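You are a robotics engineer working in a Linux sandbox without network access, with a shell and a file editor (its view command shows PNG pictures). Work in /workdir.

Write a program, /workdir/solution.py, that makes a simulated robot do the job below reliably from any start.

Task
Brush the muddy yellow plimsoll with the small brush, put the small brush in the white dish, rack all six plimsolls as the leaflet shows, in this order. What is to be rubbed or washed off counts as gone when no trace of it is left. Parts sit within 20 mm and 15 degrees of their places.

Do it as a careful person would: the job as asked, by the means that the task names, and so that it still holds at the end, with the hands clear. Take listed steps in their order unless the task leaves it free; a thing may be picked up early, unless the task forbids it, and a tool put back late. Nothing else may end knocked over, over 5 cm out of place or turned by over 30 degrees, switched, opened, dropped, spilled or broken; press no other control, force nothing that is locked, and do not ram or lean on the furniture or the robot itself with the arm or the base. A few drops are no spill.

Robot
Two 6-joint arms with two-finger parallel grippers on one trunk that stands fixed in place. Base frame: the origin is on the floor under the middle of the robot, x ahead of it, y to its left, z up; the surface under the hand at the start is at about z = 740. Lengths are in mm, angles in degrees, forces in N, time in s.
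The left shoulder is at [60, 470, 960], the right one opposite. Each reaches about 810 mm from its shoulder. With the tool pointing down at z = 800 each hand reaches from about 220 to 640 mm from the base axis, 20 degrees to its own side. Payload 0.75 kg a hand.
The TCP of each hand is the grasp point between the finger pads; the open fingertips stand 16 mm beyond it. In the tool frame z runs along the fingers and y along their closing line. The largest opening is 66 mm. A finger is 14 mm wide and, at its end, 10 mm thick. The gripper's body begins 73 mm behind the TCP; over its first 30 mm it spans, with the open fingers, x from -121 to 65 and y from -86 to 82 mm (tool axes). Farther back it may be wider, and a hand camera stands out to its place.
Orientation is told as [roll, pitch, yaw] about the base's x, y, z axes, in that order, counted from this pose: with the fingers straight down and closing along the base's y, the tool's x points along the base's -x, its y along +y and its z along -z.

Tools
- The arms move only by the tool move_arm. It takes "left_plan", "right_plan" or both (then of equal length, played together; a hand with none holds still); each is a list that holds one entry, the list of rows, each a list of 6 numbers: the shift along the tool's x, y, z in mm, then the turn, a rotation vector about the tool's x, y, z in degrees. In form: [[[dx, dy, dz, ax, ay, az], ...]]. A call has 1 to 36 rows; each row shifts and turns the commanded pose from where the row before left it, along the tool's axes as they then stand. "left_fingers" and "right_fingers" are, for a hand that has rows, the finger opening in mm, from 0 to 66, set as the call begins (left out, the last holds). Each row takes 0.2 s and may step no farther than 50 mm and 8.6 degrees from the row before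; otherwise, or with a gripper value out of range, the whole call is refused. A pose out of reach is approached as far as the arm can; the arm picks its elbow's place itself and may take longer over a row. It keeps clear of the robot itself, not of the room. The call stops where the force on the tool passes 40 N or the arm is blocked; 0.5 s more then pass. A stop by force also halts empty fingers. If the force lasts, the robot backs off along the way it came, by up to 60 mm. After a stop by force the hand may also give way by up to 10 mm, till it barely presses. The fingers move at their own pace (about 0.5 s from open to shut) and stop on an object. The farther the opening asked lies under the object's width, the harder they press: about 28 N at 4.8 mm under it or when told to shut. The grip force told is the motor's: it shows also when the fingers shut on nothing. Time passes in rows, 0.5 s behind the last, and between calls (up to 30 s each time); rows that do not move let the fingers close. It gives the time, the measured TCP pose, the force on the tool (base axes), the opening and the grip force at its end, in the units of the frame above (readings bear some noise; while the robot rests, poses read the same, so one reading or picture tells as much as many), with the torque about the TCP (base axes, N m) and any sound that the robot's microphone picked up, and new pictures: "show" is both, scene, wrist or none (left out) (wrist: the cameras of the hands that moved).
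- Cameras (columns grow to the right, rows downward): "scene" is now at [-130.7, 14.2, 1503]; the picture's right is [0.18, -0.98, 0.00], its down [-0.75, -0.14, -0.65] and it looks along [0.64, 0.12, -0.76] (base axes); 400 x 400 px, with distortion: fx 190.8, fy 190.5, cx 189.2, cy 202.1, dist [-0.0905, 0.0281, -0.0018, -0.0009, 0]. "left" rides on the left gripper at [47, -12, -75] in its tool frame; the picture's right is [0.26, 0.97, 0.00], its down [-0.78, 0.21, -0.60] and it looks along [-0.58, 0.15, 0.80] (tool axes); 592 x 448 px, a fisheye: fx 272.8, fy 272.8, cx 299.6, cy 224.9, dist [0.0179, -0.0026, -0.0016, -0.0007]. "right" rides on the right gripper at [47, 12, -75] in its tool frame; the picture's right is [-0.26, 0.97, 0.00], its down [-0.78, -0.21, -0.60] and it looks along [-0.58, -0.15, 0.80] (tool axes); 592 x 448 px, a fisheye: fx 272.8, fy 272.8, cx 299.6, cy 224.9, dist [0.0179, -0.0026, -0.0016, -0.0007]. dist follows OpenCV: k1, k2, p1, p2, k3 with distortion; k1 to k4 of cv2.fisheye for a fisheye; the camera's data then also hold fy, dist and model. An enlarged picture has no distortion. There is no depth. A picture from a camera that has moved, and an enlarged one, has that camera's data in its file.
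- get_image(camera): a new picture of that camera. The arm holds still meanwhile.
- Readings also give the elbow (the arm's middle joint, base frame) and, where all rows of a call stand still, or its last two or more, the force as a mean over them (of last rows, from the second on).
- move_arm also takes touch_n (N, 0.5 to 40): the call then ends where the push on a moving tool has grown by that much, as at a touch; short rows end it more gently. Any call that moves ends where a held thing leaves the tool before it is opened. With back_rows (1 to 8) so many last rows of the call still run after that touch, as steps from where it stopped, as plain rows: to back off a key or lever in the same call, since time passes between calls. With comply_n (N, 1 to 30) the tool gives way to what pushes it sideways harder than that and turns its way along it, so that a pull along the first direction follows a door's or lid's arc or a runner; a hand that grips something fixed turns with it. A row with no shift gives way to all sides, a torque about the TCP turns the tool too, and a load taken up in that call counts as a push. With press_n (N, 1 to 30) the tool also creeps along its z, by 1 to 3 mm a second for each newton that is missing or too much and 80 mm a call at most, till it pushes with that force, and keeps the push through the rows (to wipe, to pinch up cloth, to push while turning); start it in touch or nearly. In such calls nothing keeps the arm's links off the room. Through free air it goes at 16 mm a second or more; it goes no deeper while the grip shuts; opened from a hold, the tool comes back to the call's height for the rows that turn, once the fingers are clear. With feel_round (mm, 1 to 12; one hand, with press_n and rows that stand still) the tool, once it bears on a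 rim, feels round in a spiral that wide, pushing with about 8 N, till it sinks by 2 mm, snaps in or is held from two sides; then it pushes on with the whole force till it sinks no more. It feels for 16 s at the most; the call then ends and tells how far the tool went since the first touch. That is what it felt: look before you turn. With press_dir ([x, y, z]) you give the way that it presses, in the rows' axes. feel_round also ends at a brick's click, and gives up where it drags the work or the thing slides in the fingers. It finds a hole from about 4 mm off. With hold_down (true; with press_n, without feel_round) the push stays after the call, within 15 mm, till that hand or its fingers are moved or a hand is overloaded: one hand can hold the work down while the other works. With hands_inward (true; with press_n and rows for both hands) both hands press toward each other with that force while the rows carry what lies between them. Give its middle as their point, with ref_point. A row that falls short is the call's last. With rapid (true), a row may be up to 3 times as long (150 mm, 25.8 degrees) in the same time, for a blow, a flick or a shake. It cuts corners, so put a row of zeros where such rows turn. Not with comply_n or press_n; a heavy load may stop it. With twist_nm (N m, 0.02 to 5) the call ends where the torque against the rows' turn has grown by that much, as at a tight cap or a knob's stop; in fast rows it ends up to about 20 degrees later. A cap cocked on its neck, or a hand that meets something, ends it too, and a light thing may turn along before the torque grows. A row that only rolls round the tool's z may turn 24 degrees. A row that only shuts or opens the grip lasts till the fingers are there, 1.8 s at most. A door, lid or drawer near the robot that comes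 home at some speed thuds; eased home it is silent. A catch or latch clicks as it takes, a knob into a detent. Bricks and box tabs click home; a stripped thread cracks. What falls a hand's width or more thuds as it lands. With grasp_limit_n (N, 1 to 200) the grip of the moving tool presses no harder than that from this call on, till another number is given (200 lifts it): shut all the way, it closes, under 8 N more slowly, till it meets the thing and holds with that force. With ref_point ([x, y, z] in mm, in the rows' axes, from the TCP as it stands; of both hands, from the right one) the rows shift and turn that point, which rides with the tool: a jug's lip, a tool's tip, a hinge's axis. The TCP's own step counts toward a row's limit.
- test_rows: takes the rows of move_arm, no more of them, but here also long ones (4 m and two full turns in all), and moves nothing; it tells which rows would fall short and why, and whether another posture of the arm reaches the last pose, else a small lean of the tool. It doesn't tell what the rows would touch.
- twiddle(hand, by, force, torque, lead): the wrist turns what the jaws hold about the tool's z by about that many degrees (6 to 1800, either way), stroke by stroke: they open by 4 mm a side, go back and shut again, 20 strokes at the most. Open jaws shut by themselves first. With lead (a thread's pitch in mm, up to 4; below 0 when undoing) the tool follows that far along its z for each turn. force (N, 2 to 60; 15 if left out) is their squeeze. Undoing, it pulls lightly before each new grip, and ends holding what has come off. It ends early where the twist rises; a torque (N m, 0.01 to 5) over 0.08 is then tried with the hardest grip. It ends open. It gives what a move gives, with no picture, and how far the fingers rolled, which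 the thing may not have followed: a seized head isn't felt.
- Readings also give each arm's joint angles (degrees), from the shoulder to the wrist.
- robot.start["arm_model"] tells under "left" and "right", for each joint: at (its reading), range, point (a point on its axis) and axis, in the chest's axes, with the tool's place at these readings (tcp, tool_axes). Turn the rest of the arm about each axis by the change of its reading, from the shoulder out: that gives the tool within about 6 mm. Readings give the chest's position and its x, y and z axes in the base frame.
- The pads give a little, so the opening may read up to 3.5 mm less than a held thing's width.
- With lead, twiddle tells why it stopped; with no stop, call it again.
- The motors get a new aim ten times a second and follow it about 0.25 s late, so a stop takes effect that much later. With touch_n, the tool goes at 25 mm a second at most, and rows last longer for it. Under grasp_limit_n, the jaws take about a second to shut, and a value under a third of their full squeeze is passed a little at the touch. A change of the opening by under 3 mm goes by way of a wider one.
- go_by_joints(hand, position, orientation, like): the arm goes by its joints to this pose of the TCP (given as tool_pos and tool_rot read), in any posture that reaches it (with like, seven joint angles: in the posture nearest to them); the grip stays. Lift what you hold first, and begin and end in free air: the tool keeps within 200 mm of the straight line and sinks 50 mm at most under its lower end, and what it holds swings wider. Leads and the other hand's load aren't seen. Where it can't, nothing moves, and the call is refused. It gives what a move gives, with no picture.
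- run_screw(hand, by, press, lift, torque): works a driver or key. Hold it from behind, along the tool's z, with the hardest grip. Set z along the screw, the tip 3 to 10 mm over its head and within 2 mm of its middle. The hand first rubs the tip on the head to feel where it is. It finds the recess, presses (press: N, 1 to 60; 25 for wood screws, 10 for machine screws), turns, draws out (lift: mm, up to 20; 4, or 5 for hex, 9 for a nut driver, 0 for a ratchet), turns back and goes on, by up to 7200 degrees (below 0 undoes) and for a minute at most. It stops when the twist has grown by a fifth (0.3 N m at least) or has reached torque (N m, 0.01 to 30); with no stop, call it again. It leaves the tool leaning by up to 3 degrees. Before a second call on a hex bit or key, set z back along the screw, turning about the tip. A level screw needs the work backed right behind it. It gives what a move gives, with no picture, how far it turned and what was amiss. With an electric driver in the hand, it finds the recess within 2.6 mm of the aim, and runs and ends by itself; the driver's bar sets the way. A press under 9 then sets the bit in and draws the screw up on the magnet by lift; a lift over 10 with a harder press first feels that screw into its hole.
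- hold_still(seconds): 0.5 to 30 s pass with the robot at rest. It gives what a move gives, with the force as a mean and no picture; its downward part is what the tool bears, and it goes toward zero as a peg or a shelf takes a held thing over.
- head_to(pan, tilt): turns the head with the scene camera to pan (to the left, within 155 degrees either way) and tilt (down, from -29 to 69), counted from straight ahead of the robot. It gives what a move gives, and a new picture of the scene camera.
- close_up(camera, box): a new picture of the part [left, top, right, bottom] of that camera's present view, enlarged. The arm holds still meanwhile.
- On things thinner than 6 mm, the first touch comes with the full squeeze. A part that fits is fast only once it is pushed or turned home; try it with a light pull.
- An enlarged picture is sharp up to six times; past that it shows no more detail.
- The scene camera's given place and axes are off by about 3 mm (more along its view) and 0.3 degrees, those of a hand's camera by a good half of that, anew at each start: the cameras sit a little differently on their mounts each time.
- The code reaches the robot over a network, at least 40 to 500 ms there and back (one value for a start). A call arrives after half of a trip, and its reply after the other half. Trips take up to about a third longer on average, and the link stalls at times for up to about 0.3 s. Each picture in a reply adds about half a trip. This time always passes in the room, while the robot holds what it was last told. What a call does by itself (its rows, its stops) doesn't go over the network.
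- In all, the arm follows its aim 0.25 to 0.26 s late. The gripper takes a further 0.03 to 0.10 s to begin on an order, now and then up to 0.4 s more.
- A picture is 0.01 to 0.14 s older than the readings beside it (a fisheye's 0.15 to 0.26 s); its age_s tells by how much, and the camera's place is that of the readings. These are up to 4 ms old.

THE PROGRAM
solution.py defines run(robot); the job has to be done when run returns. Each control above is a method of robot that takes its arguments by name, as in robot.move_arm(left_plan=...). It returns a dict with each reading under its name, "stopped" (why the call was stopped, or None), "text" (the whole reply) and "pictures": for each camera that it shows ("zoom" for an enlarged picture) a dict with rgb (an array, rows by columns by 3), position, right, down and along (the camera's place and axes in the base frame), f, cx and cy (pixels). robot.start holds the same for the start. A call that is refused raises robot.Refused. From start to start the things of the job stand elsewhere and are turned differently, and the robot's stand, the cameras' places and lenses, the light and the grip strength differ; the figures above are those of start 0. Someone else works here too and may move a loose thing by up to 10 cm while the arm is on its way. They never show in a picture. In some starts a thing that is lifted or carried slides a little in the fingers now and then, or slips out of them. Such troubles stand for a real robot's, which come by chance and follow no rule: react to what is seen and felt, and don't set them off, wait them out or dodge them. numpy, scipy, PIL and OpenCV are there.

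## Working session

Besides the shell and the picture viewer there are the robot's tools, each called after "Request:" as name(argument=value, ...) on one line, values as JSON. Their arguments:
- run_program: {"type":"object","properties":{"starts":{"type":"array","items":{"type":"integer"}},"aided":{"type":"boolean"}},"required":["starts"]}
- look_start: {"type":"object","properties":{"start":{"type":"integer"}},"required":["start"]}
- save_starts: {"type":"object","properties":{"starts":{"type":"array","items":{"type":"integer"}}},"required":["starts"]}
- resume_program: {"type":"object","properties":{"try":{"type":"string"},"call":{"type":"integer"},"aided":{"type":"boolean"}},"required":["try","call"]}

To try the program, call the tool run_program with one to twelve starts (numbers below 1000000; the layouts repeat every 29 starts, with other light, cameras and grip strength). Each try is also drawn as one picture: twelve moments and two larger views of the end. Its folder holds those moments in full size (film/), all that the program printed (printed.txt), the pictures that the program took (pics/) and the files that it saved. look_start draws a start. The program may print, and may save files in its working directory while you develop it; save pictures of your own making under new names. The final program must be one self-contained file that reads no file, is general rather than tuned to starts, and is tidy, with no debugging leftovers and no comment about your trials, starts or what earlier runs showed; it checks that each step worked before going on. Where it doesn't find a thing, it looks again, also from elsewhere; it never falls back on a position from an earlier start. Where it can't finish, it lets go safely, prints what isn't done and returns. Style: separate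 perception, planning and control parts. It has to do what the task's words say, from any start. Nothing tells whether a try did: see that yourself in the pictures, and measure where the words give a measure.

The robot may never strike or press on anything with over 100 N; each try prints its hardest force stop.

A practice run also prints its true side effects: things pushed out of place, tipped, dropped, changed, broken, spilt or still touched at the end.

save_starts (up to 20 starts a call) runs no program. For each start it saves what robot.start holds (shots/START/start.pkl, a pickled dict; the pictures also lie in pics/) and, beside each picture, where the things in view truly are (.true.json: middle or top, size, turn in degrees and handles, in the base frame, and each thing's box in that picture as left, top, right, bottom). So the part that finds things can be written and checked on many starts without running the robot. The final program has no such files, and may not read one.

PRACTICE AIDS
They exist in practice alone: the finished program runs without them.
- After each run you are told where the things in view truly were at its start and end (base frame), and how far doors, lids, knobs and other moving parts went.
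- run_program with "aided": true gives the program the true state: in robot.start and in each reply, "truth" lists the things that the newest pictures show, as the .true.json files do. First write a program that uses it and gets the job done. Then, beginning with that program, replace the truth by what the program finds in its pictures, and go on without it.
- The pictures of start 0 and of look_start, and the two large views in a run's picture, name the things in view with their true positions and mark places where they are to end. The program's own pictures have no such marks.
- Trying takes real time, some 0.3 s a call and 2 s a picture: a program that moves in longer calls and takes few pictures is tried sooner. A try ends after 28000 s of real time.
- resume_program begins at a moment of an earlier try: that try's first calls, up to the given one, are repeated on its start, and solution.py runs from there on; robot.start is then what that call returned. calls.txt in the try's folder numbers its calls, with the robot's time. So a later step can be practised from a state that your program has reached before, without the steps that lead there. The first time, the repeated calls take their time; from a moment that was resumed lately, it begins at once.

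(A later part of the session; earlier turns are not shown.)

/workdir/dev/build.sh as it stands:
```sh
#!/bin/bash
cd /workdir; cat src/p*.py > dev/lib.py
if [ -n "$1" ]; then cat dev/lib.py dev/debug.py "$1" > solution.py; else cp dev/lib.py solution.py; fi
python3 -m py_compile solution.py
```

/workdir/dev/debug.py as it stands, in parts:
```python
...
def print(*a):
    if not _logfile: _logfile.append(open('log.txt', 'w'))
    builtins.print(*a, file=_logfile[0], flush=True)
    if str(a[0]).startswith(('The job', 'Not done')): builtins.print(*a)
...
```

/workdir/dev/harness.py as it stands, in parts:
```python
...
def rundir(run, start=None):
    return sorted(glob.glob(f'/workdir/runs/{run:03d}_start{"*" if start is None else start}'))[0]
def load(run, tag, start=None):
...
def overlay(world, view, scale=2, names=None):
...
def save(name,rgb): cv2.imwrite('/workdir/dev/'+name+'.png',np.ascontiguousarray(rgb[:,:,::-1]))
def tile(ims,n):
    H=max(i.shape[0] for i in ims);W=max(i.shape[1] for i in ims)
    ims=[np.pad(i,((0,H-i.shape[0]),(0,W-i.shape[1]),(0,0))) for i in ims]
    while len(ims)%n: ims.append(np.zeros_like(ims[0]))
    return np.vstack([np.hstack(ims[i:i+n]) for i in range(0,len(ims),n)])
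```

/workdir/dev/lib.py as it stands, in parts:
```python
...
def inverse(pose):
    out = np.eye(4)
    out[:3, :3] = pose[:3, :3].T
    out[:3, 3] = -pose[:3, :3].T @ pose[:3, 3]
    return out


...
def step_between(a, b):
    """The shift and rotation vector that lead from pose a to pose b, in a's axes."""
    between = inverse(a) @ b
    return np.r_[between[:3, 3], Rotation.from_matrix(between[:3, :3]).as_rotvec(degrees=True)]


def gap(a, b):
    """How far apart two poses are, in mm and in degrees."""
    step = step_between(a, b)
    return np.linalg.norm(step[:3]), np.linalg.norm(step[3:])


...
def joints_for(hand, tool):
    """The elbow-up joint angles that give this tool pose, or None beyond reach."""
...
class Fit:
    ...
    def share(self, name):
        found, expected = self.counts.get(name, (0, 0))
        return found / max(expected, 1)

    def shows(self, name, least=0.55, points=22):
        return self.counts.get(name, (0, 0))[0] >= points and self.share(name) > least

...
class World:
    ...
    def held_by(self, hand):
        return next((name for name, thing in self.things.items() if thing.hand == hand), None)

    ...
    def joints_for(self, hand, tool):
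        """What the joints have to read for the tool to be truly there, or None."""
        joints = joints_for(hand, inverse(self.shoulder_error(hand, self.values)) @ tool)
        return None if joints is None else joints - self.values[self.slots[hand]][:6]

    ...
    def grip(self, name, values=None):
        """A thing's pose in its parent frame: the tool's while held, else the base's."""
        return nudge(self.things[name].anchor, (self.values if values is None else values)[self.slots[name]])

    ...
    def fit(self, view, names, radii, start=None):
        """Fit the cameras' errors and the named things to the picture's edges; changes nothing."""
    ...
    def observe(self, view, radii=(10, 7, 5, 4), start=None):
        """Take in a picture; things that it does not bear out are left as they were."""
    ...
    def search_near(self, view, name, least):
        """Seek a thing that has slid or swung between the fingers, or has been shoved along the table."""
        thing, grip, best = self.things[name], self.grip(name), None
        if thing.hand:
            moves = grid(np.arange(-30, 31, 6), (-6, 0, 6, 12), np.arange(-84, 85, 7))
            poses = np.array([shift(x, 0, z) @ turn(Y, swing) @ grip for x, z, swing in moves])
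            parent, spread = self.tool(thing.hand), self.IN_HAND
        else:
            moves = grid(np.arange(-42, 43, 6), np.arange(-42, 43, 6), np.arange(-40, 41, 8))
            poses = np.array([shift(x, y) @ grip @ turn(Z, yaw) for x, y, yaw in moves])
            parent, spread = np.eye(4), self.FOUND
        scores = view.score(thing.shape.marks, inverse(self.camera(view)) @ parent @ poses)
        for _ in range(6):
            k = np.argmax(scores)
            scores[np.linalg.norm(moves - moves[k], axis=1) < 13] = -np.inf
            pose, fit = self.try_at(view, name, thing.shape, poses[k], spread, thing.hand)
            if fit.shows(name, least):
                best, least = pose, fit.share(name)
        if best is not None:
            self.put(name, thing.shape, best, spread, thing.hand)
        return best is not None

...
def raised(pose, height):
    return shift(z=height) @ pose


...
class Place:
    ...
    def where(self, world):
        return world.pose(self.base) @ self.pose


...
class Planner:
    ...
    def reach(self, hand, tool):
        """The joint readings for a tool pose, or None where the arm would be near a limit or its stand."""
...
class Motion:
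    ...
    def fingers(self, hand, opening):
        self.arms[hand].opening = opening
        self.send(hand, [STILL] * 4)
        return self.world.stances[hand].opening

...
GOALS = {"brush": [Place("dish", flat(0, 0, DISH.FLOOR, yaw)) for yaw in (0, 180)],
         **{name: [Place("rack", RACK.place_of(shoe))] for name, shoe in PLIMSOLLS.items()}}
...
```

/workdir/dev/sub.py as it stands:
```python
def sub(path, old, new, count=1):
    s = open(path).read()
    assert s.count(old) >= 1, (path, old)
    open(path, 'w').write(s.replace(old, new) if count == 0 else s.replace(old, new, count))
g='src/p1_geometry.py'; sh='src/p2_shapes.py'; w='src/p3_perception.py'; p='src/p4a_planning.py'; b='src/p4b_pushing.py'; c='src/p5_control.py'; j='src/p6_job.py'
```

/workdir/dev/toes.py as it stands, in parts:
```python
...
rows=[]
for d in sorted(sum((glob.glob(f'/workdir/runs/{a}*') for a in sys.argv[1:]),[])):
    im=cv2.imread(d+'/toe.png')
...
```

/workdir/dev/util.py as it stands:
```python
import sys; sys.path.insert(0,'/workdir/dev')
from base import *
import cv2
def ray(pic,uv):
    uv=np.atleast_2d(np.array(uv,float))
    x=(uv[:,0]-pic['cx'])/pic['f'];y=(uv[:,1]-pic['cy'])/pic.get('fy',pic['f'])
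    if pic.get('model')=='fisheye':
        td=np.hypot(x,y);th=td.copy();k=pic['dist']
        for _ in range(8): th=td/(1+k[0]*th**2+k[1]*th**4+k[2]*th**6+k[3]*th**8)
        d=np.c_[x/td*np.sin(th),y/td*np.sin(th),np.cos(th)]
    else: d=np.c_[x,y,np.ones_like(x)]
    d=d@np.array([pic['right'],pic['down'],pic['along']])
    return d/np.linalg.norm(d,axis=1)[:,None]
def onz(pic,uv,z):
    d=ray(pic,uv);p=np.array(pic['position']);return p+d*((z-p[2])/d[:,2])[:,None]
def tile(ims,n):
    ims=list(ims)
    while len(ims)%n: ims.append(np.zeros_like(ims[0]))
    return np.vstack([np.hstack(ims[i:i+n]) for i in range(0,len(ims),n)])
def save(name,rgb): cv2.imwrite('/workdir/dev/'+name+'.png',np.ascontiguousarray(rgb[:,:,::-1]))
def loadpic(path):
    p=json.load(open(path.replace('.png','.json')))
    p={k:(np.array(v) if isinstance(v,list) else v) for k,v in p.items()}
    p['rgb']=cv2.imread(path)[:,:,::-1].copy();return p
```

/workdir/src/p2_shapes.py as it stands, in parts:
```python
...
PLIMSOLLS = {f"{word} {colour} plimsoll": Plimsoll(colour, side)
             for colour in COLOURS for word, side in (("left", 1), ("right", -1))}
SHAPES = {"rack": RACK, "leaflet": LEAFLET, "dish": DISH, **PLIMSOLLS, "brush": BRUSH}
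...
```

```bash
cd /workdir; tail -12 runs/039_start107/log.txt | cut -c1-200; ls runs/039_start107 | grep -v -E "obs|fall|srch"; tail -3 runs/039_start107/calls.txt | cut -c1-200; echo; grep -n -B24 -A1 "not where it was: the right yellow" runs/039_start104/log.txt | cut -c1-170
```

```text
     miss [-0.8 -0.   0.1] q [-35. -24. 110.   2.  93. -37.] run [-90.1 -77.7  70.9  25.8  21.   85.3] lag [-0.15 -0.79 -0.05  0.2   0.17  0.23]
  obs 160 scene dish:93/94 brush:95/100
  obs 161 scene rack:74/79 rrp:82/98 lyp:90/90 ryp:15/15 lrp:95/99
  obs 162 scene rack:92/95 rrp:81/98 lyp:90/90 ryp:92/99 lrp:23/23
  obs 163 scene rack:92/92 rrp:20/20 lyp:90/90 ryp:93/99 lbp:94/94
  obs 164 scene rack:84/84 lyp:15/15 ryp:93/99 lbp:95/95 rbp:81/81
  obs 165 scene dish:93/94 brush:100/100
  obs 166 scene rack:74/79 rrp:82/98 lyp:90/90 ryp:14/15 lrp:95/99
  obs 167 scene rack:62/62 ryp:14/14 lbp:95/95 rbp:84/84
STOCK rack(529,204,-0 y0 t0) leaflet(700,210,0 y-2 t0) dish(549,-256,0 y167 t1) rrp(530,332,62 y0 t0) lyp(528,239,62 y-0 t1) ryp(530,167,63 y-1 t0) lbp(531,75,61 y-1 t0) brush(549,-255,2 y-14 t1) lrp(
The job is done.
CPU 426.397316746
lags.pkl
log.txt
pics
printed.txt
solution.py
toe.png

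415-  obs 79 left rack:30/60 leaflet:0/14 ryp:49/61 grip [ 1.   1.1 -0.7 -0.7  0.6  0.6]
416-  #204 t573 left rows 28 pos [504.7, 161.1, 898.9] F [-11.6, 7.1, -2.6] w 42.0 g 32.8 
417-     miss [-0.4  1.1  0.1] q [34. 41. 58.  2. 80. 33.] run [  2.1  35.2 -59.4  -0.6  31.8 161.4] lag [ 0.3  -0.54 -0.9  -0.04  0.39  0.64]
418-  #205 t573 left rows 1 pos [504.7, 161.0, 898.9] F [-10.6, 7.0, -1.8] w 42.0 g 32.5 
419-  obs 80 left rack:34/35 lrp:15/25 rrp:26/37 lyp:20/27 ryp:26/62 rbp:16/16 grip [ 0.2  0.3 -0.8 -0.6  1.   0.6]
420-NEAR obs80 ryp least 0.62 True (553,169,128 y2 t9) [1.3s]
421-  obs 81 left rack:34/44 lrp:15/25 rrp:26/37 lyp:22/37 ryp:44/69 rbp:16/16 grip [ 0.2 -0.8  3.4  1.4  6.3  3.1]
422-  #206 t580 left rows 10 pos [478.4, 169.3, 844.6] F [9.0, -6.1, -3.2] w 42.0 g 32.6 
423-     miss [-0.6  0.2 -0.9] q [38. 31. 89. -8. 46. 39.] run [  3.9 -10.3  31.  -10.2 -34.1   5.6] lag [ 0.36 -2.31 -0.15 -0.45  0.02  0.39]
424-  #207 t580 left rows 1 pos [478.4, 169.3, 844.7] F [9.4, -6.0, -4.0] w 42.0 g 33.2 
425-  obs 82 left rack:68/86 rrp:17/19 lyp:32/35 ryp:46/70 grip [-0.9 -1.   3.7  0.6  6.2  3.8]
426-NEAR obs82 ryp least 0.79 False (531,170,92 y1 t1) [1.3s]
427-  #208 t585 left rows 7 pos [480.4, 168.3, 825.9] F [-1.4, 0.4, 7.5] w 42.0 g 33.1 
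428-     miss [ 0.3 -1.3  3.8] q [ 38.  33.  89. -10.  44.  40.] run [ 0.2  2.6  0.3 -1.5 -2.5  0.7] lag [ 0.14 -0.27  0.1   0.01 -0.31 -0.18]
429-  #209 t587 left rows 5 pos [480.7, 168.3, 825.6] F [-1.5, 0.7, 8.3] w 42.0 g 33.0 
430-     miss [ 0.6 -1.3  3.5] q [ 38.  33.  89. -10.  44.  39.] run [-0.2  0.3  0.2  0.2 -0.3 -0.5] lag [-0.22 -0.14  0.09  0.32 -0.33 -0.6 ]
431-  #210 t588 left rows 6 pos [483.6, 167.4, 824.8] F [-4.3, 2.2, 17.5] w 42.0 g 33.4 
432-     miss [ 3.5 -2.3 10.7] q [ 38.  33.  89. -10.  42.  39.] run [-0.1  1.1  0.4 -0.2 -1.2  0.1] lag [-0.24  0.6   0.16  0.1  -0.17 -0.27]
433-  #211 t590 left rows 4 pos [482.6, 167.8, 819.5] F [-3.4, 1.2, 8.3] w 53.6 g 0.1 
434-  #212 t592 left rows 11 pos [482.2, 168.3, 890.8] F [0.9, -1.5, -4.3] w 54.0 g 0.0 
435-     miss [-0.   0.4  1.2] q [38. 27. 86. -7. 52. 36.] run [-0.1 -6.5 -3.7  1.9 10.  -2.8] lag [-0.08 -2.1  -0.87 -0.03  0.42 -0.06]
436-  #213 t593 left rows 1 pos [482.3, 168.3, 891.2] F [1.9, -1.0, -5.4] w 54.0 g 0.0 
437-  obs 83 left rack:89/112 leaflet:11/14 rrp:31/52 lyp:47/58 ryp:10/96
438-NEAR obs83 ryp least 0.62 False (536,167,74 y0 t0) [1.2s]
439:trouble: not where it was: the right yellow plimsoll
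440-  #214 t598 left rows 10 pos [481.5, 169.1, 961.2] F [1.7, -1.3, -5.2] w 54.0 g 0.0 tail: cannot open 'runs/039_start107/calls.txt' for reading: No such file or directory
```

```bash
cd /workdir; cat dev/sheet.py; python3 dev/sheet.py runs/039_start104 79 80 81 82
```

```text
import sys; sys.path.insert(0,'/workdir/dev')
from util import *
import glob
run=glob.glob(f'/workdir/runs/{int(sys.argv[1]):03d}_*')[int(os.environ.get('K',0))] if sys.argv[1].isdigit() else sys.argv[1]
ims=[]
for a in sys.argv[2:]:
    f=f'{run}/obs{int(a):03d}.jpg' if a.isdigit() else sorted(glob.glob(f'{run}/{a}*'))[-1]
    im=cv2.imread(f)[:,:,::-1];k=min(592/im.shape[1],448/im.shape[0]);im=cv2.resize(im,None,fx=k,fy=k)
    c=np.zeros((448,592,3),np.uint8);c[:im.shape[0],:im.shape[1]]=im;cv2.putText(c,a,(3,14),0,.5,(255,255,0));ims.append(c)
save('m',tile(ims,min(3,len(ims))))
```

View /workdir/dev/m.png

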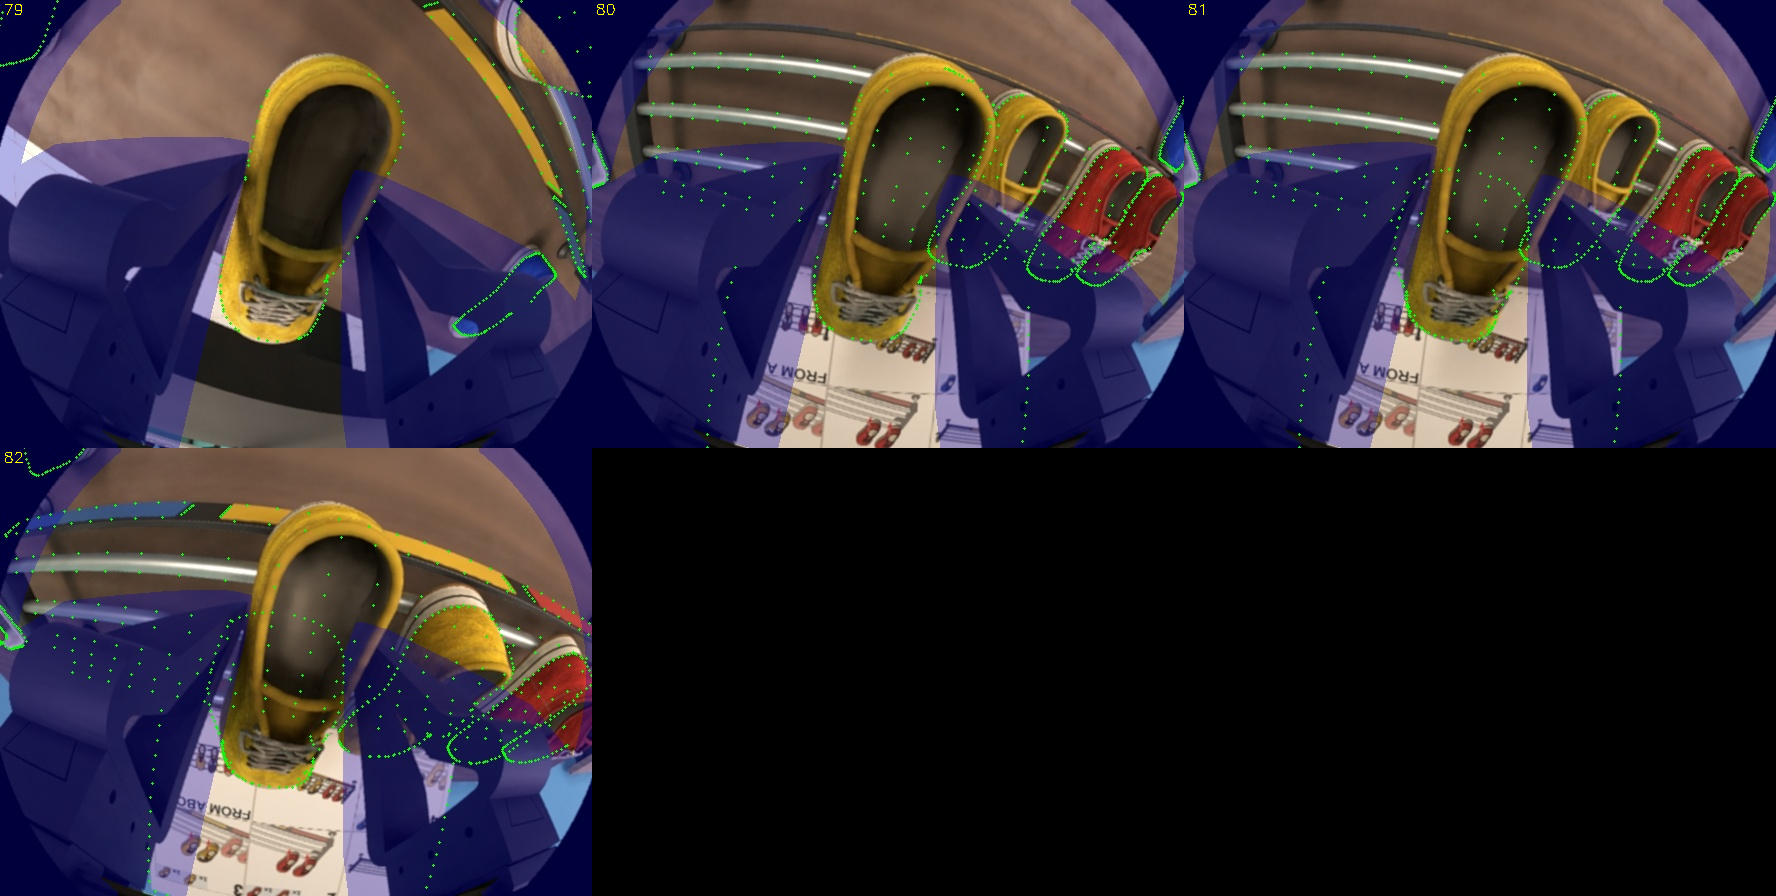

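```bash
cd /workdir; cat dev/harness.py; cat dev/t51.py; grep -l "NEAR.*True" runs/03[2-9]*/log.txt | wc -l; grep -h "^NEAR" runs/03[289]*/log.txt | awk '{print $3, $6}' | sort | uniq -c
```

```text
import sys,time,pickle,json; sys.path.insert(0,'/workdir/dev')
exec(open('/workdir/dev/lib.py').read())
np.set_printoptions(precision=1,suppress=True,linewidth=190)
LAY=pickle.load(open('/workdir/dev/layouts.pkl','rb'))
def stance(hand,tool,opening=66):
    s=Stance.__new__(Stance);s.tool=tool;s.joints=joints_for(hand,tool);s.opening=opening;s.remainder=np.eye(4);return s
def make(s):
    w=World();w.stances={h:stance(h,PARKED[h]) for h in HANDS}
    for n,p in LAY[s].items():
        if n=='leaflet': p=p.copy();p[0,3]=max(p[0,3],LAY[s]['rack'][0,3]+92)
        w.put(n,SHAPES[n],p,w.FOUND)
    w.note_ground()
    return w,Planner(w)

import glob
def rundir(run, start=None):
    return sorted(glob.glob(f'/workdir/runs/{run:03d}_start{"*" if start is None else start}'))[0]
def load(run, tag, start=None):
    st=pickle.load(open(f"{rundir(run,start)}/{tag if isinstance(tag,str) else 'obs%03d'%tag}.pkl",'rb'))
    def S(d):
        s=Stance.__new__(Stance);s.__dict__.update(d);return s
    w=World();w.values,w.spread,w.slots=st['values'],st['spread'],st['slots']
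    w.things={n:Thing(n,SHAPES[n],a,h) for n,(a,h) in st['things'].items()}
    for n,k in st.get('lies',{}).items(): w.things[n].shape=TIPPED[n][k]
    w.stances={h:S(d) for h,d in st['stances'].items()}
    v=None
    if 'view' in st:
        v=View.__new__(View);v.__dict__.update(st['view']);v.stances={h:S(d) for h,d in st['view_stances'].items()}
        v.rgb=cv2.imdecode(st['rgb'],1);v.covered=cv2.imdecode(st['covered'],0).astype(np.float32);v.tints=tints_of(v.rgb,w.table_colour(v))
    return w,v
def overlay(world, view, scale=2, names=None):
    im = cv2.resize(view.rgb, None, fx=scale, fy=scale)
    for name in names or world.things:
        local = world.seen_from(view, [name], world.values)[0]
        for tint, p, o, a in world.things[name].shape.edges(inverse(local)[:3, 3]):
            q = carry(local, p)
            for uv in view.pixels(q[unit(q)[:, 2] > 0.2]):
                cv2.circle(im, tuple(np.clip(np.round((uv + .5) * scale - .5), -999, 9999).astype(int)), 1, (0, 255, 0), -1)
    return im
def save(name,rgb): cv2.imwrite('/workdir/dev/'+name+'.png',np.ascontiguousarray(rgb[:,:,::-1]))
def tile(ims,n):
    H=max(i.shape[0] for i in ims);W=max(i.shape[1] for i in ims)
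    ims=[np.pad(i,((0,H-i.shape[0]),(0,W-i.shape[1]),(0,0))) for i in ims]
    while len(ims)%n: ims.append(np.zeros_like(ims[0]))
    return np.vstack([np.hstack(ims[i:i+n]) for i in range(0,len(ims),n)])
exec(open('/workdir/dev/harness.py').read())
# usage: run start name tags...
run,start,name=int(sys.argv[1]),int(sys.argv[2]),sys.argv[3]
name={''.join(x[0] for x in n.split()):n for n in TIPPED}[name]
tags=[int(t) if t.isdigit() else t for t in sys.argv[4:]]
if len(tags)==1: tags=[f'{tags[0]}_{k}' for k in range(3) if glob.glob(f'{rundir(run,start)}/{tags[0]}_{k}.pkl')]
views=[]
for t in tags:
    w,v=load(run,t,start); views.append(v)
w.things.pop(name,None)
_t=World.try_in_all
def _tia(s,vs,n,shape,pose,spread):
    pose,fit=_t(s,vs,n,shape,pose,spread)
    if fit.share(n)>.5: print('  cand', getattr(shape, 'lie', np.eye(4))[2, 1:3].round(1), f'{s.likeness(vs, shape, pose[None])[0]:.2f}', pose[:3,3].round(), round(yaw_of(pose)), round(tilt_of(pose)), fit.counts[n], f'{fit.share(n):.2f}', s.vacant(n, shape, pose, 9), 'free' if spread is World.FALLEN else 'level')
    return pose,fit
World.try_in_all=_tia
t=time.time(); w.search_fallen(views,name); print(time.time()-t)
if name in w.things:
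    P=w.pose(name); print(getattr(w.things[name].shape,'lie',np.eye(4))[2,1:3],P[:3,3],yaw_of(P),tilt_of(P))
    ims=[]
    for v in views:
        im=overlay(w,v,2,[name]); c=(v.pixels(carry(inverse(w.camera(v)),P[:3,3]+(0,0,20)))*2).astype(int)
        im=np.pad(im,((200,200),(200,200),(0,0))); ims.append(im[c[1]:c[1]+400,c[0]:c[0]+400])
    save('m',tile(ims,3))
else: save('m',tile([v.rgb for v in views],3))
17
     16 brush False
      6 brush True
      9 lbp False
      1 lbp True
     12 lrp False
      1 lrp True
     21 lyp False
      5 lyp True
      9 rbp False
      3 rbp True
      2 rrp False
      2 rrp True
     13 ryp False
      4 ryp True
```

```bash
cd /workdir; cat > dev/t52.py <<'EOF'
# replay search_near events:  t52.py PREFIX... ; prints old and new results, draws those where either accepted
exec(open('/workdir/dev/harness.py').read())
import re
ims=[]
for d in sorted(sum((glob.glob(f'/workdir/runs/{a}*') for a in sys.argv[1:]),[])):
    run,start=map(int,re.findall(r'runs/(\d+)_start(\d+)',d)[0])
    try: lines=[l for l in open(d+'/log.txt') if l.startswith('NEAR')]
    except FileNotFoundError: continue
    for l in lines:
        _,obs,nm,_,least,res=l.split()[:6]
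        name={''.join(x[0] for x in n.split()) if ' ' in n else n:n for n in SHAPES}[nm]
        w,v=load(run,int(obs[3:]),start)
        held=w.things[name].hand; g0=w.grip(name)
        log=[]
        _t=w.try_at
        def t(view,n,shape,pose,*a):
            r=_t(view,n,shape,pose,*a); log.append((step_between(g0,r[0]),r[1].counts[n])); return r
        w.try_at=t
        new=w.search_near(v,name,float(least))
        print(run,start,obs,nm,'held' if held else 'free','least',least,'old',res,'new',new,step_between(g0,w.grip(name)) if new else '',flush=True)
        if new or res=='True':
            if held: print('      ',' | '.join(f'{s[[0,2,4]]} {c[0]}/{c[1]}' for s,c in log))
            if new: w.observe(v)
            im=overlay(w,v,1,[name]);im=cv2.resize(im,(370,280),interpolation=cv2.INTER_AREA);cv2.putText(im,f'{run} {start} {obs} {new}',(3,14),0,.5,(255,255,0));ims.append(im)
save('m',tile(ims,5))
EOF
OMP_NUM_THREADS=1 python3 dev/t52.py 032 038 039 > /tmp/t52.txt; grep -A1 -E "True" /tmp/t52.txt | grep -v "old False new False" | grep -v '^--' | cut -c1-260
```

```text
32 49 obs34 brush free least 0.84 old False new True [ 0.1  0.   0.1  0.   0.  -0. ]
32 49 obs35 brush free least 0.86 old False new True [-0.1 -0.1 -0.1 -0.   0.   0. ]
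32 49 obs48 brush held least 0.87 old False new True [ 0.   0.1 -0.1 -0.2 -0.   0. ]
       [-7.6 -8.3  8.5] 40/60 | [ 0.  -0.1 -0. ] 51/54 | [  7.3  -7.6 -13.9] 30/56 | [-0.3 -0.9  0.1] 51/54 | [-6.4 -1.8 -1.8] 38/52 | [-12.8  -2.2  -3.9] 35/50
32 49 obs50 brush free least 0.84 old False new True [-0.2  0.  -0.2 -0.   0.  -0. ]
32 49 obs51 rrp free least 0.62 old True new True [ 49.2 -12.7  -0.1   0.    0.1 -12.6]
32 53 obs18 brush free least 0.87 old False new True [-0.1  0.   0.1 -0.   0.  -0. ]
32 53 obs19 brush free least 0.87 old False new True [-0.9  0.1  0.1  0.   0.1 -0. ]
32 53 obs20 brush held least 0.71 old False new True [-1.2  0.2  1.  -0.   0.6  0. ]
       [ 1.1 -1.  -0.7] 46/48 | [-1.2  1.   0.6] 51/51 | [18.1 -3.5  3.3] 36/56 | [25.6 -3.1  6.7] 41/62 | [ 6.4 -0.3  2.3] 34/47 | [ 0.4 -0.7 -0.2] 50/50
32 53 obs36 brush held least 0.65 old True new True [ 2.5 -0.8 -2.   0.4 -1.5  0.6]
       [-6.7 -0.5 -3.9] 31/51 | [ 2.5 -2.  -1.5] 49/50 | [17.2 -2.5  3.6] 48/55 | [25.5 -1.9  7.2] 46/63 | [ 9.1 -0.1  3.7] 40/50 | [-16.3  -7.6   8.7] 8/55
32 53 obs38 brush free least 0.62 old True new True [-16.    0.2  -0.3   0.1   0.    0.2]
32 53 obs58 lyp free least 0.62 old True new True [ -1.9 -48.9  -0.    0.1   0.   -8.7]
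32 54 obs37 brush free least 0.85 old False new True [-0.2  0.  -0.1  0.  -0.1  0. ]
32 54 obs38 brush free least 0.87 old False new True [-0.4  0.  -0.1 -0.  -0.   0.1]
32 57 obs23 brush free least 0.87 old False new True [-0.1  0.1  0.1 -0.   0.1 -0. ]
32 57 obs24 brush free least 0.86 old False new True [-1.  -0.2  0.   0.   0.1 -0. ]
32 57 obs34 brush held least 0.73 old True new True [ 1.5 -0.4 -1.4 -0.2 -0.9  0.1]
       [ 1.5 -1.4 -0.9] 57/57 | [-0.1  0.1  0.1] 55/55 | [ 3.  -2.4 -1.8] 52/57 | [26.1 -0.3 10.9] 39/73 | [4.7 1.  3.4] 41/56 | [-0.8  0.5  0.7] 55/55
32 57 obs38 brush held least 0.69 old True new True [-0.7  0.4  0.7 -0.5  0.5  0.3]
       [-0.7  0.7  0.5] 46/47 | [ 2.7 -2.2 -1.8] 41/49 | [24.9 -2.4  7.7] 37/63 | [16.6 -2.7  3.8] 43/55 | [6.5 0.1 2.9] 35/48 | [ 3.3 -2.8 -2.1] 45/51
32 57 obs41 brush free least 0.87 old False new True [-0.9 -0.2 -0.1  0.  -0.  -0.1]
32 66 obs54 brush free least 0.84 old False new True [ 0.9  0.  -0.  -0.  -0.  -0.1]
32 66 obs55 brush free least 0.81 old True new True [ 0.6  0.1 -0.1 -0.  -0.  -0.3]
32 66 obs74 brush free least 0.86 old True new True [ 0.6  0.3 -0.1 -0.   0.  -0. ]
32 66 obs79 rrp held least 0.84 old True new False 
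       [-71.9 -27.7  81.1] 19/74 | [-11.2 -15.3  15.8] 46/56 | [-69.6  -6.8  86.9] 4/54 | [-13.5 -18.2  18.6] 39/56 | [-29.8 -27.6  37.1] 40/82 | [-81.5 -21.   78.2] 5/79
32 66 obs126 lyp held least 0.74 old True new False 
       [ 1.4 -1.7 -1.3] 47/65 | [-75.7 -18.4  86.5] 6/22 | [ 10.2   5.7 -23.7] 29/67 | [ 0.4 -0.4 -0.2] 46/63 | [  8.1  35.4 -42.4] 23/57 | [ 16.4  18.1 -46.8] 22/69
32 66 obs149 rbp held least 0.71 old True new True [-8.1 -0.5 -2.4  0.7 -3.7  1.5]
       [  4.7 -19.5  50.7] 27/64 | [-25.3  -8.1  85. ] 10/62 | [ -9.8 -14.5  14.3] 32/58 | [-14.5 -14.6   8.4] 31/59 | [-10.1 -10.8   6.2] 42/57 | [-8.1 -2.4 -3.7] 41/50
38 88 obs66 lrp held least 0.85 old False new True [-0.5  0.7  0.   0.4  0.   0.1]
       [-0.2 -1.  -0.8] 48/60 | [-0.5  0.   0. ] 55/64 | [22.3 -0.  16.7] 51/75 | [ 2.6  6.2 -7.9] 49/77 | [10.2  1.6  9.9] 30/50 | [ 0.7 -1.  -0.4] 49/64
38 88 obs103 rbp held least 0.62 old True new True [ -6.6   0.3 -11.8   0.2   2.7   3.6]
       [-16.5 -26.7  28.3] 40/78 | [ -2.8 -21.5  51.4] 13/64 | [-14.3 -25.4  31.4] 39/73 | [ -1.  -16.1  15.6] 37/58 | [ -6.6 -11.8   2.7] 42/56 | [-31.5 -12.   19.5] 12/74
38 89 obs96 rbp held least 0.62 old True new True [ 1.3  0.8 -3.8  0.3 -1.9  4.1]
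       [-12.5  22.6 -48.7] 10/53 | [  9.7  25.7 -33.9] 11/68 | [ 1.3 -3.8 -1.9] 79/83 | [  9.8  19.3 -22.4] 34/73 | [-10.3  18.8 -37.4] 10/51 | [  9.5  16.2 -20. ] 32/73
38 91 obs18 lyp free least 0.62 old True new True [42.2 -1.5  0.3 -0.   0.   1.5]
38 91 obs40 lyp free least 0.62 old True new True [-5.2 10.6  0.1 -0.   0.   0.5]
38 95 obs115 lyp held least 0.69 old True new False 
       [-52.2 -30.5  77.5] 13/33 | [-59.4 -28.7  72.5] 13/25 | [ 3.8 -2.8 -2. ] 42/67 | [-64.1 -44.1  65. ] 5/46 | [  9.9   3.6 -15.2] 32/62 | [-70.  -25.3  82.4] 14/29
39 104 obs49 lrp free least 0.62 old True new True [  6.2 -58.3   0.1   0.1   0.1 -18.8]
39 104 obs80 ryp held least 0.62 old True new False 
       [-2.   1.2  0.9] 30/57 | [ 1.8 -5.6 -6.2] 50/81 | [ 9.2 -2.7  2.6] 32/62 | [24.9 -2.  15. ] 45/73 | [11.3 -6.6 -1.4] 31/67 | [-7.2  3.6  0.1] 31/84
39 106 obs83 ryp held least 0.86 old True new False 
       [ 1.  -1.3 -1.3] 47/63 | [  6.3   6.7 -16.5] 38/75 | [ 5.1 -7.4 -8.3] 49/71 | [ 5.9 -1.8  0.5] 34/59 | [17.8  0.2 11.3] 55/79 | [ 0.2  0.1 -0.2] 53/62
39 107 obs114 ryp held least 0.75 old True new True [-7.3  0.3 -7.5 -0.1  5.   1. ]
       [-17.6 -21.3  23.7] 35/59 | [-26.2 -29.4  63.2] 15/72 | [-7.3 -7.5  5. ] 39/50 | [-73.6 -25.8  84.6] 27/81 | [-35.8 -29.7  42.2] 31/90 | [-13.6 -13.9  63.4] 12/62
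39 96 obs54 ryp held least 0.79 old True new True [-0.9 -0.8  0.9 -0.2  0.7 -0.1]
       [-0.9  0.9  0.7] 53/65 | [-0.4 -0.3 -0.2] 49/63 | [ 10.   17.5 -33. ] 21/76 | [ 3.3 -3.9 -2.8] 42/65 | [23.6 -0.5 17.2] 44/78 | [  9.1  13.3 -32.9] 18/77
39 96 obs78 lbp held least 0.73 old True new True [-1.5  0.6  0.4 -0.8  0.6  0.2]
       [ 1.2 -4.7 -5.6] 63/83 | [-1.   0.6  0.9] 47/57 | [19.2  1.5 16.2] 46/69 | [ 4.5 -1.2  1.9] 37/62 | [-7.5  4.5  2.4] 34/56 | [-1.5  0.4  0.6] 56/65
```

View /workdir/dev/m.png

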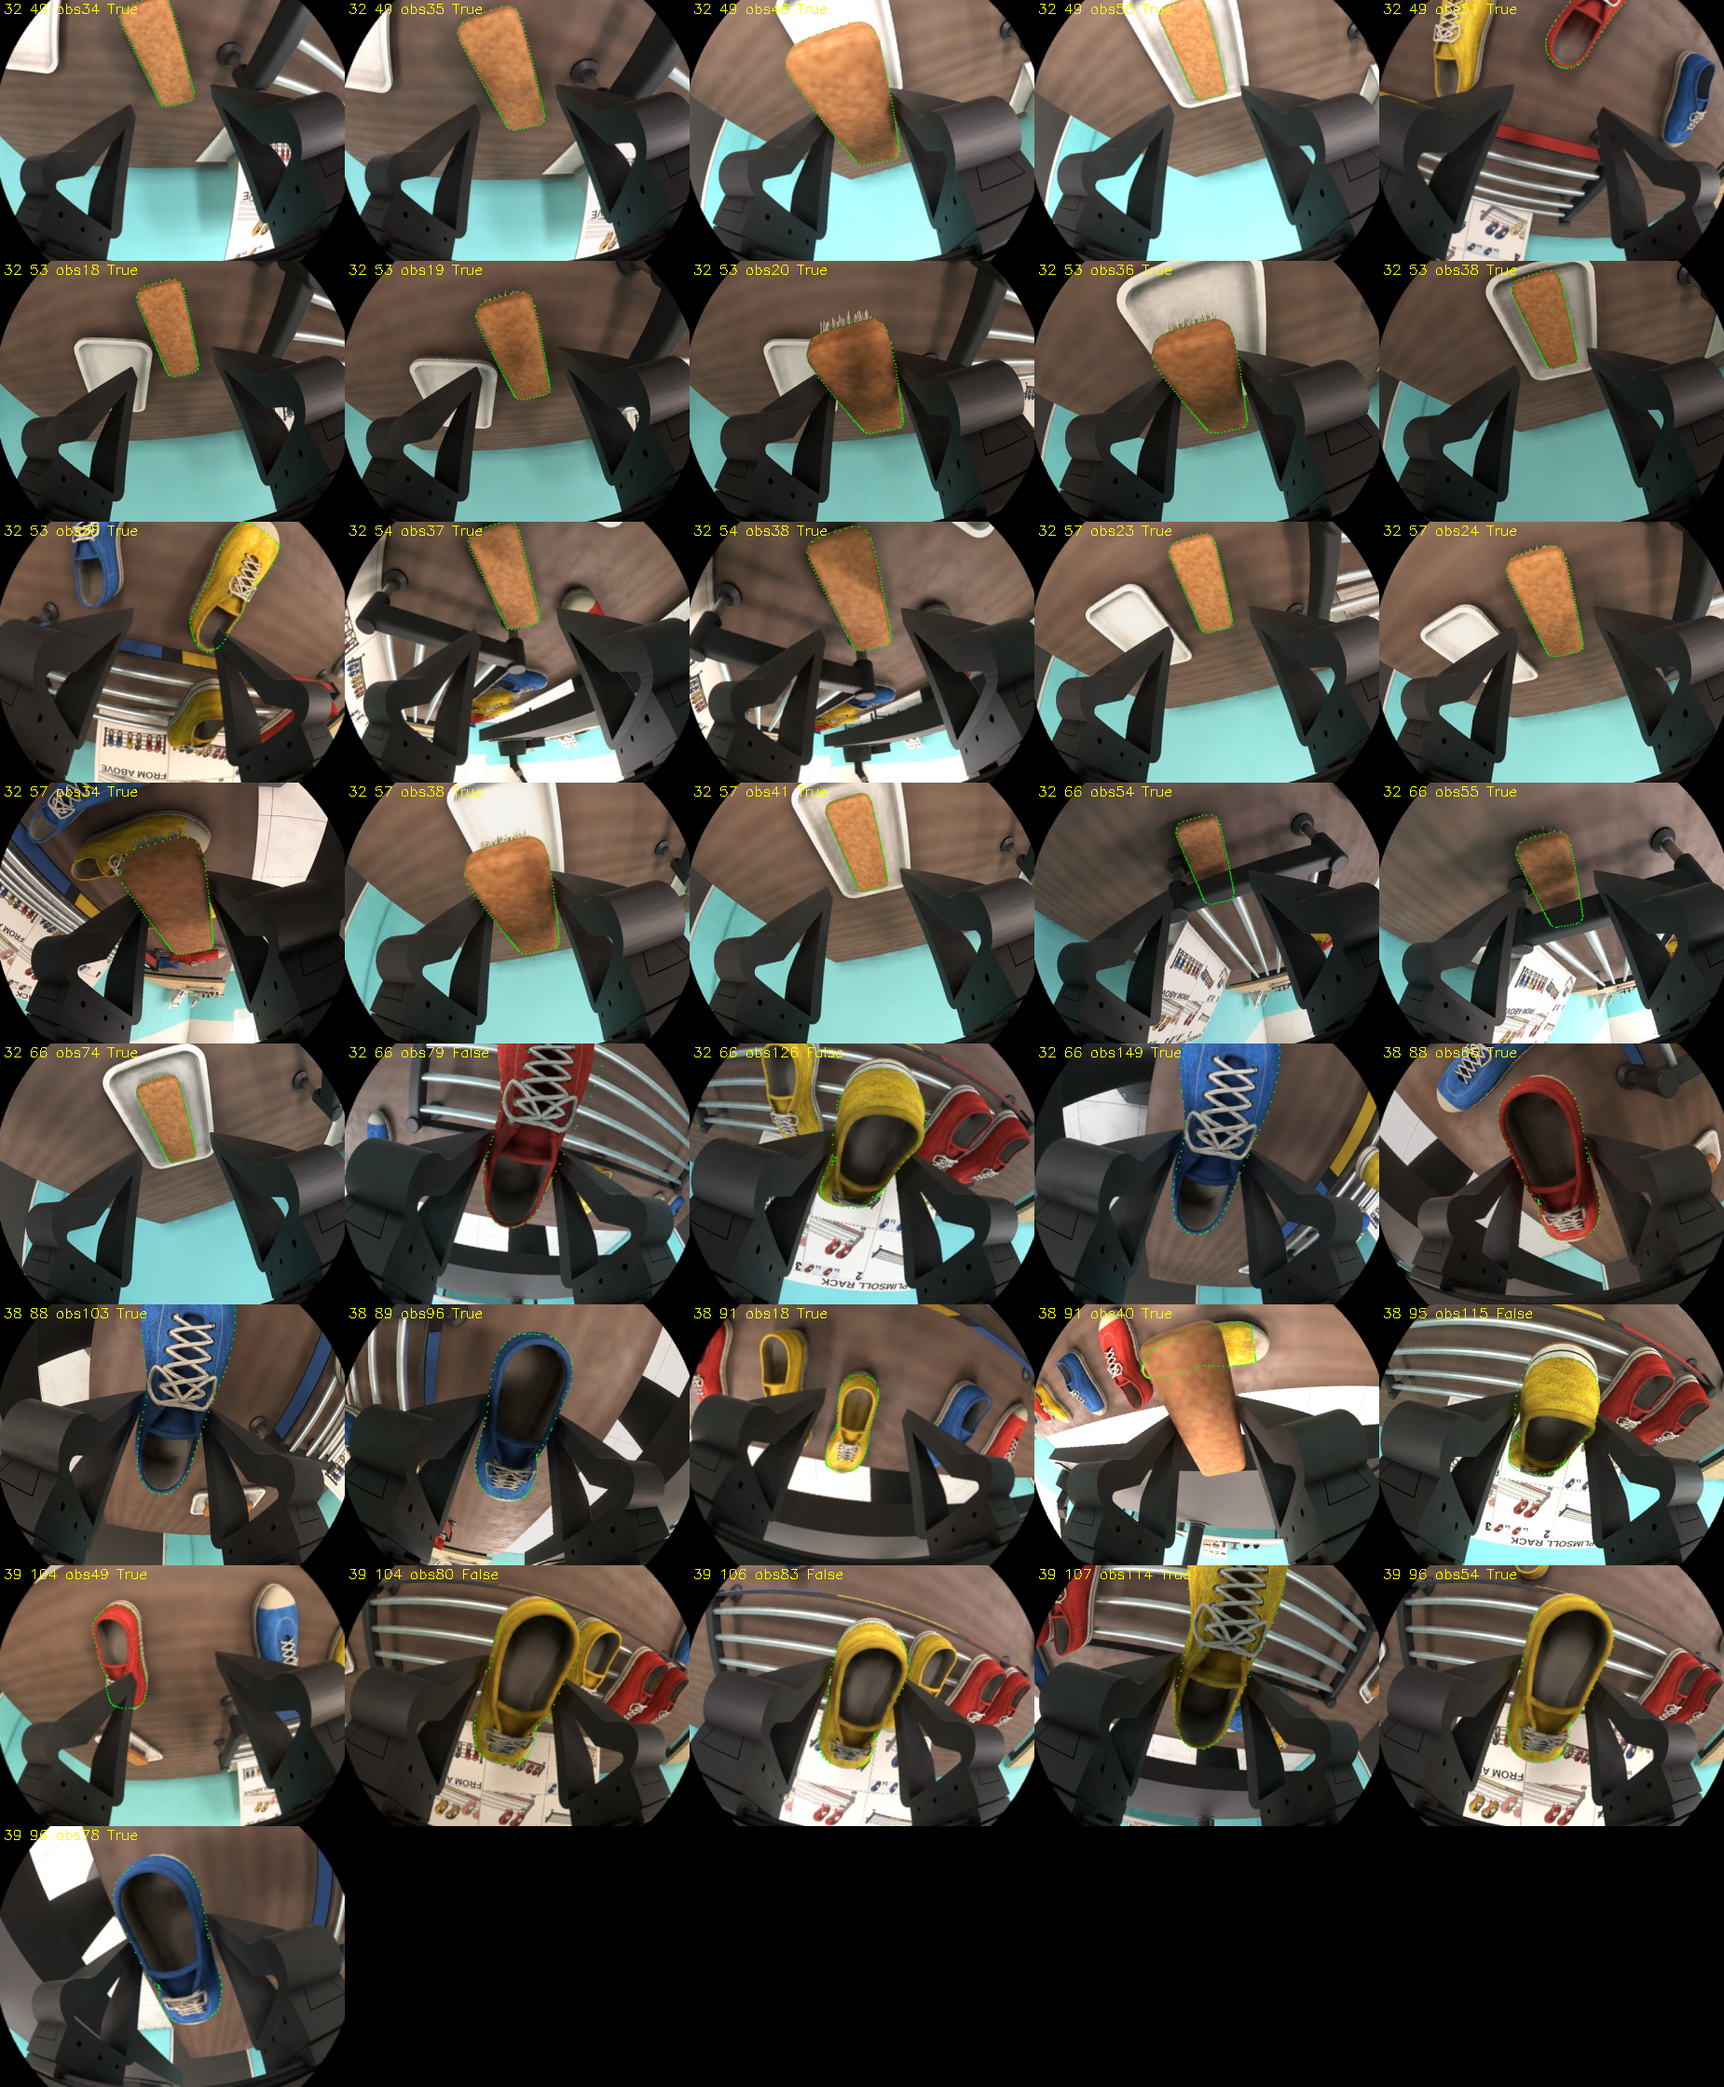

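```bash
cd /workdir; cat > /tmp/e.py <<'EOF'
exec(open('dev/sub.py').read())
sub(w, '''            if fit.shows(name, least):
                best, least = pose, fit.share(name)
''', '''            doubt = min(gap(grip, pose)[0] / 170, 0.12) if thing.hand else 0
            if fit.shows(name, least + doubt):
                best, least = pose, fit.share(name) - doubt
''')
sub(w, '''        """Seek a thing that has slid or swung between the fingers, or has been shoved along the table."""
''', '''        """Seek a thing that has been shoved along the table, or has slid or swung between the fingers.

        Little of a held thing shows, so a long slide has to be borne out better than a short one.
        """
''')
EOF
python3 /tmp/e.py; ./dev/build.sh dev/e0.py; for d in 038_start88 039_start100 039_start107; do grep -E "^(LEG|trouble|PLACED)|obs.*grip" runs/$d/log.txt | grep -B2 -A5 "can't reach" | grep -v "obs.*scene" | cut -c1-150; echo; done
cat > /tmp/r.py <<'EOF'
exec(open('/workdir/dev/harness.py').read())
import re
for run,start in ((38,88),(39,100),(39,107)):
    L=open(rundir(run,start)+'/log.txt').read().split("can't reach")[0]
    o=int(re.findall(r'obs (\d+)',L)[-1]); w,v=load(run,o,start); pl=Planner(w)
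    n=w.held_by('left'); print(run,start,o,n)
    if n in PLIMSOLLS:
        t=GOALS[n][0].where(w)@inverse(w.grip(n))
        for h in (0,30,70): print('  ',h,w.joints_for('left',raised(t,h)),pl.reach('left',raised(t,h)) is not None)
EOF
python3 /tmp/r.py
```

```text
LEG lrp from (350,-76,-0 y-113 t0) left cost 1.9 final True to (530,403,64 y0 t0) grasp x -38 axis [ 0.2  0.  -1. ] [0s]
  obs 71 left rack:63/76 lrp:49/51 lyp:47/48 ryp:47/50 lbp:25/27 grip [-1.4 -0.5 -0.4  0.5  0.2  0.5]
trouble: the left hand can't reach that far

LEG lbp from (369,35,0 y-172 t0) left cost 1.6 final True to (527,68,62 y-0 t0) grasp x -25 axis [ 0.2  0.  -1. ] [0s]
  obs 73 left dish:21/21 lbp:62/62 brush:50/50 grip [ 1.   0.7 -1.4  0.3 -2.  -0.7]
trouble: the left hand can't reach that far

LEG lrp from (301,-175,1 y-90 t0) left cost 2.9 final True to (528,405,63 y0 t0) grasp x -50 axis [ 0.3  0.  -0.9] [0s]
  obs 70 left lyp:46/47 lbp:24/24 lrp:40/45 grip [ 1.  -1.  -0.7  1.3 -0.9  2.4]
trouble: the left hand can't reach that far

38 88 71 left red plimsoll
   0 [   9.1   22.6  106.7   -1.6   40.1 -170.2] False
   30 [   9.1   19.2  105.2   -1.4   45.  -170.4] False
   70 [   9.1   15.3  102.3   -1.3   51.7 -170.7] False
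39 100 73 left blue plimsoll
   0 [43.6 58.4 38.5 -8.  79.5 42.5] True
   30 [43.6 57.3 34.9 -7.9 84.2 42. ] True
   70 [43.6 57.9 26.1 -7.9 92.3 41.2] False
39 107 70 left red plimsoll
   0 [   8.4   16.9  117.9    1.2   24.4 -175. ] False
   30 [   8.4   13.   116.5    1.3   29.8 -175.1] False
   70 [   8.4    8.4  113.7    1.5   37.1 -175.3] False
```

```bash
cd /workdir; python3 - <<'EOF'
import pickle,glob
s=pickle.load(open(sorted(glob.glob('shots/*/start.pkl'))[0],'rb'))
m=s['arm_model']['left']
for j in (m['joints'] if 'joints' in m else m): print(j if not isinstance(j,dict) else {k:j[k] for k in j if k in('range','at','name')})
EOF
sed -n 1,60p dev/t12.py
```

```text
at
range
point
axis
slides
tcp
tool_axes
exec(open('/workdir/dev/harness.py').read())
M='left yellow plimsoll'
def d(q): return f"({q[0,3]:.0f},{q[1,3]:.0f},{q[2,3]-740:.0f},{yaw_of(q):.0f})"
def room(w,pl,name,log):
    pp=None
    for k in range(10):
        c=pl.taking(name,pl.options(name)).min()
        if c<5: return
        pp=pp if pp and pp.holds_good() else PushPlanner(pl,name);p=pp.plan()
        cl=None if p and p.prospect<50 else pl.clearing_leg(name)
        if cl: pp=None;w.put(cl[0],SHAPES[cl[0]],cl[1].place.where(w),w.FOUND);log.append('CLEAR');continue
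        log.append(f"{'PULL' if p and p.pinch else 'PUSH'}({''.join(x[0] for x in name.split())},{c:.0f})")
        if not p: return
        w.put(name,SHAPES[name],p.outcome.where(w),w.FOUND)
def bring(w,pl,name,goals,log):
    for k in range(4):
        room(w,pl,name,log)
        t0=time.time()
        g=goals()
        if not g: log.append('NOGOAL');return
        leg=pl.next_leg(name,g)
        if not leg.hand: log.append('FAIL');return
        q=leg.place.where(w);br=leg.place.contact is not None
        log.append(f"{''.join(x[0] for x in name.split())}:{leg.hand[0]}{leg.cost:.1f}"+('' if leg.final else "@"+d(q))+(f'[{time.time()-t0:.0f}s]' if time.time()-t0>3 else '')+(f' x{leg.grasp[0,3]:.0f} c{leg.place.contact:.0f} b{yaw_of(leg.place.pose):.0f} n{len(g)}' if br else ''))
        if br: return leg
        w.put(name,SHAPES[name],q,w.FOUND)
        if leg.final: return leg
    log.append('FAIL')
import builtins;_p=print
def print(*a,**k): pass
for s in map(int,sys.argv[1:]):
    w,pl=make(s);log=[]
    room(w,pl,'brush',log)
    t0=time.time();stop=pl.brushing_stop(M)
    log.append(f"{d(w.pose(M))}STOP{d(stop.where(w)) if stop else '-'}[{time.time()-t0:.0f}s]")
    if stop: bring(w,pl,M,lambda:[stop],log)
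    leg=bring(w,pl,'brush',lambda:pl.brushing_places(M),log)
    if leg: w.put('brush',BRUSH,inverse(leg.grasp),w.IN_HAND,leg.hand)
    bring(w,pl,'brush',lambda:[Place('dish',flat(0,0,DISH_FLOOR,a)) for a in (0,180)],log)
    for n,sh in sorted(PLIMSOLLS.items(),key=lambda i:(COLOURS.index(i[1].colour),gap(w.pose('rack')@RACK.place_of(i[1]),w.pose(i[0]))[0])): bring(w,pl,n,lambda:[Place('rack',RACK.place_of(sh))],log)
    _p(s,*log,flush=True)
```

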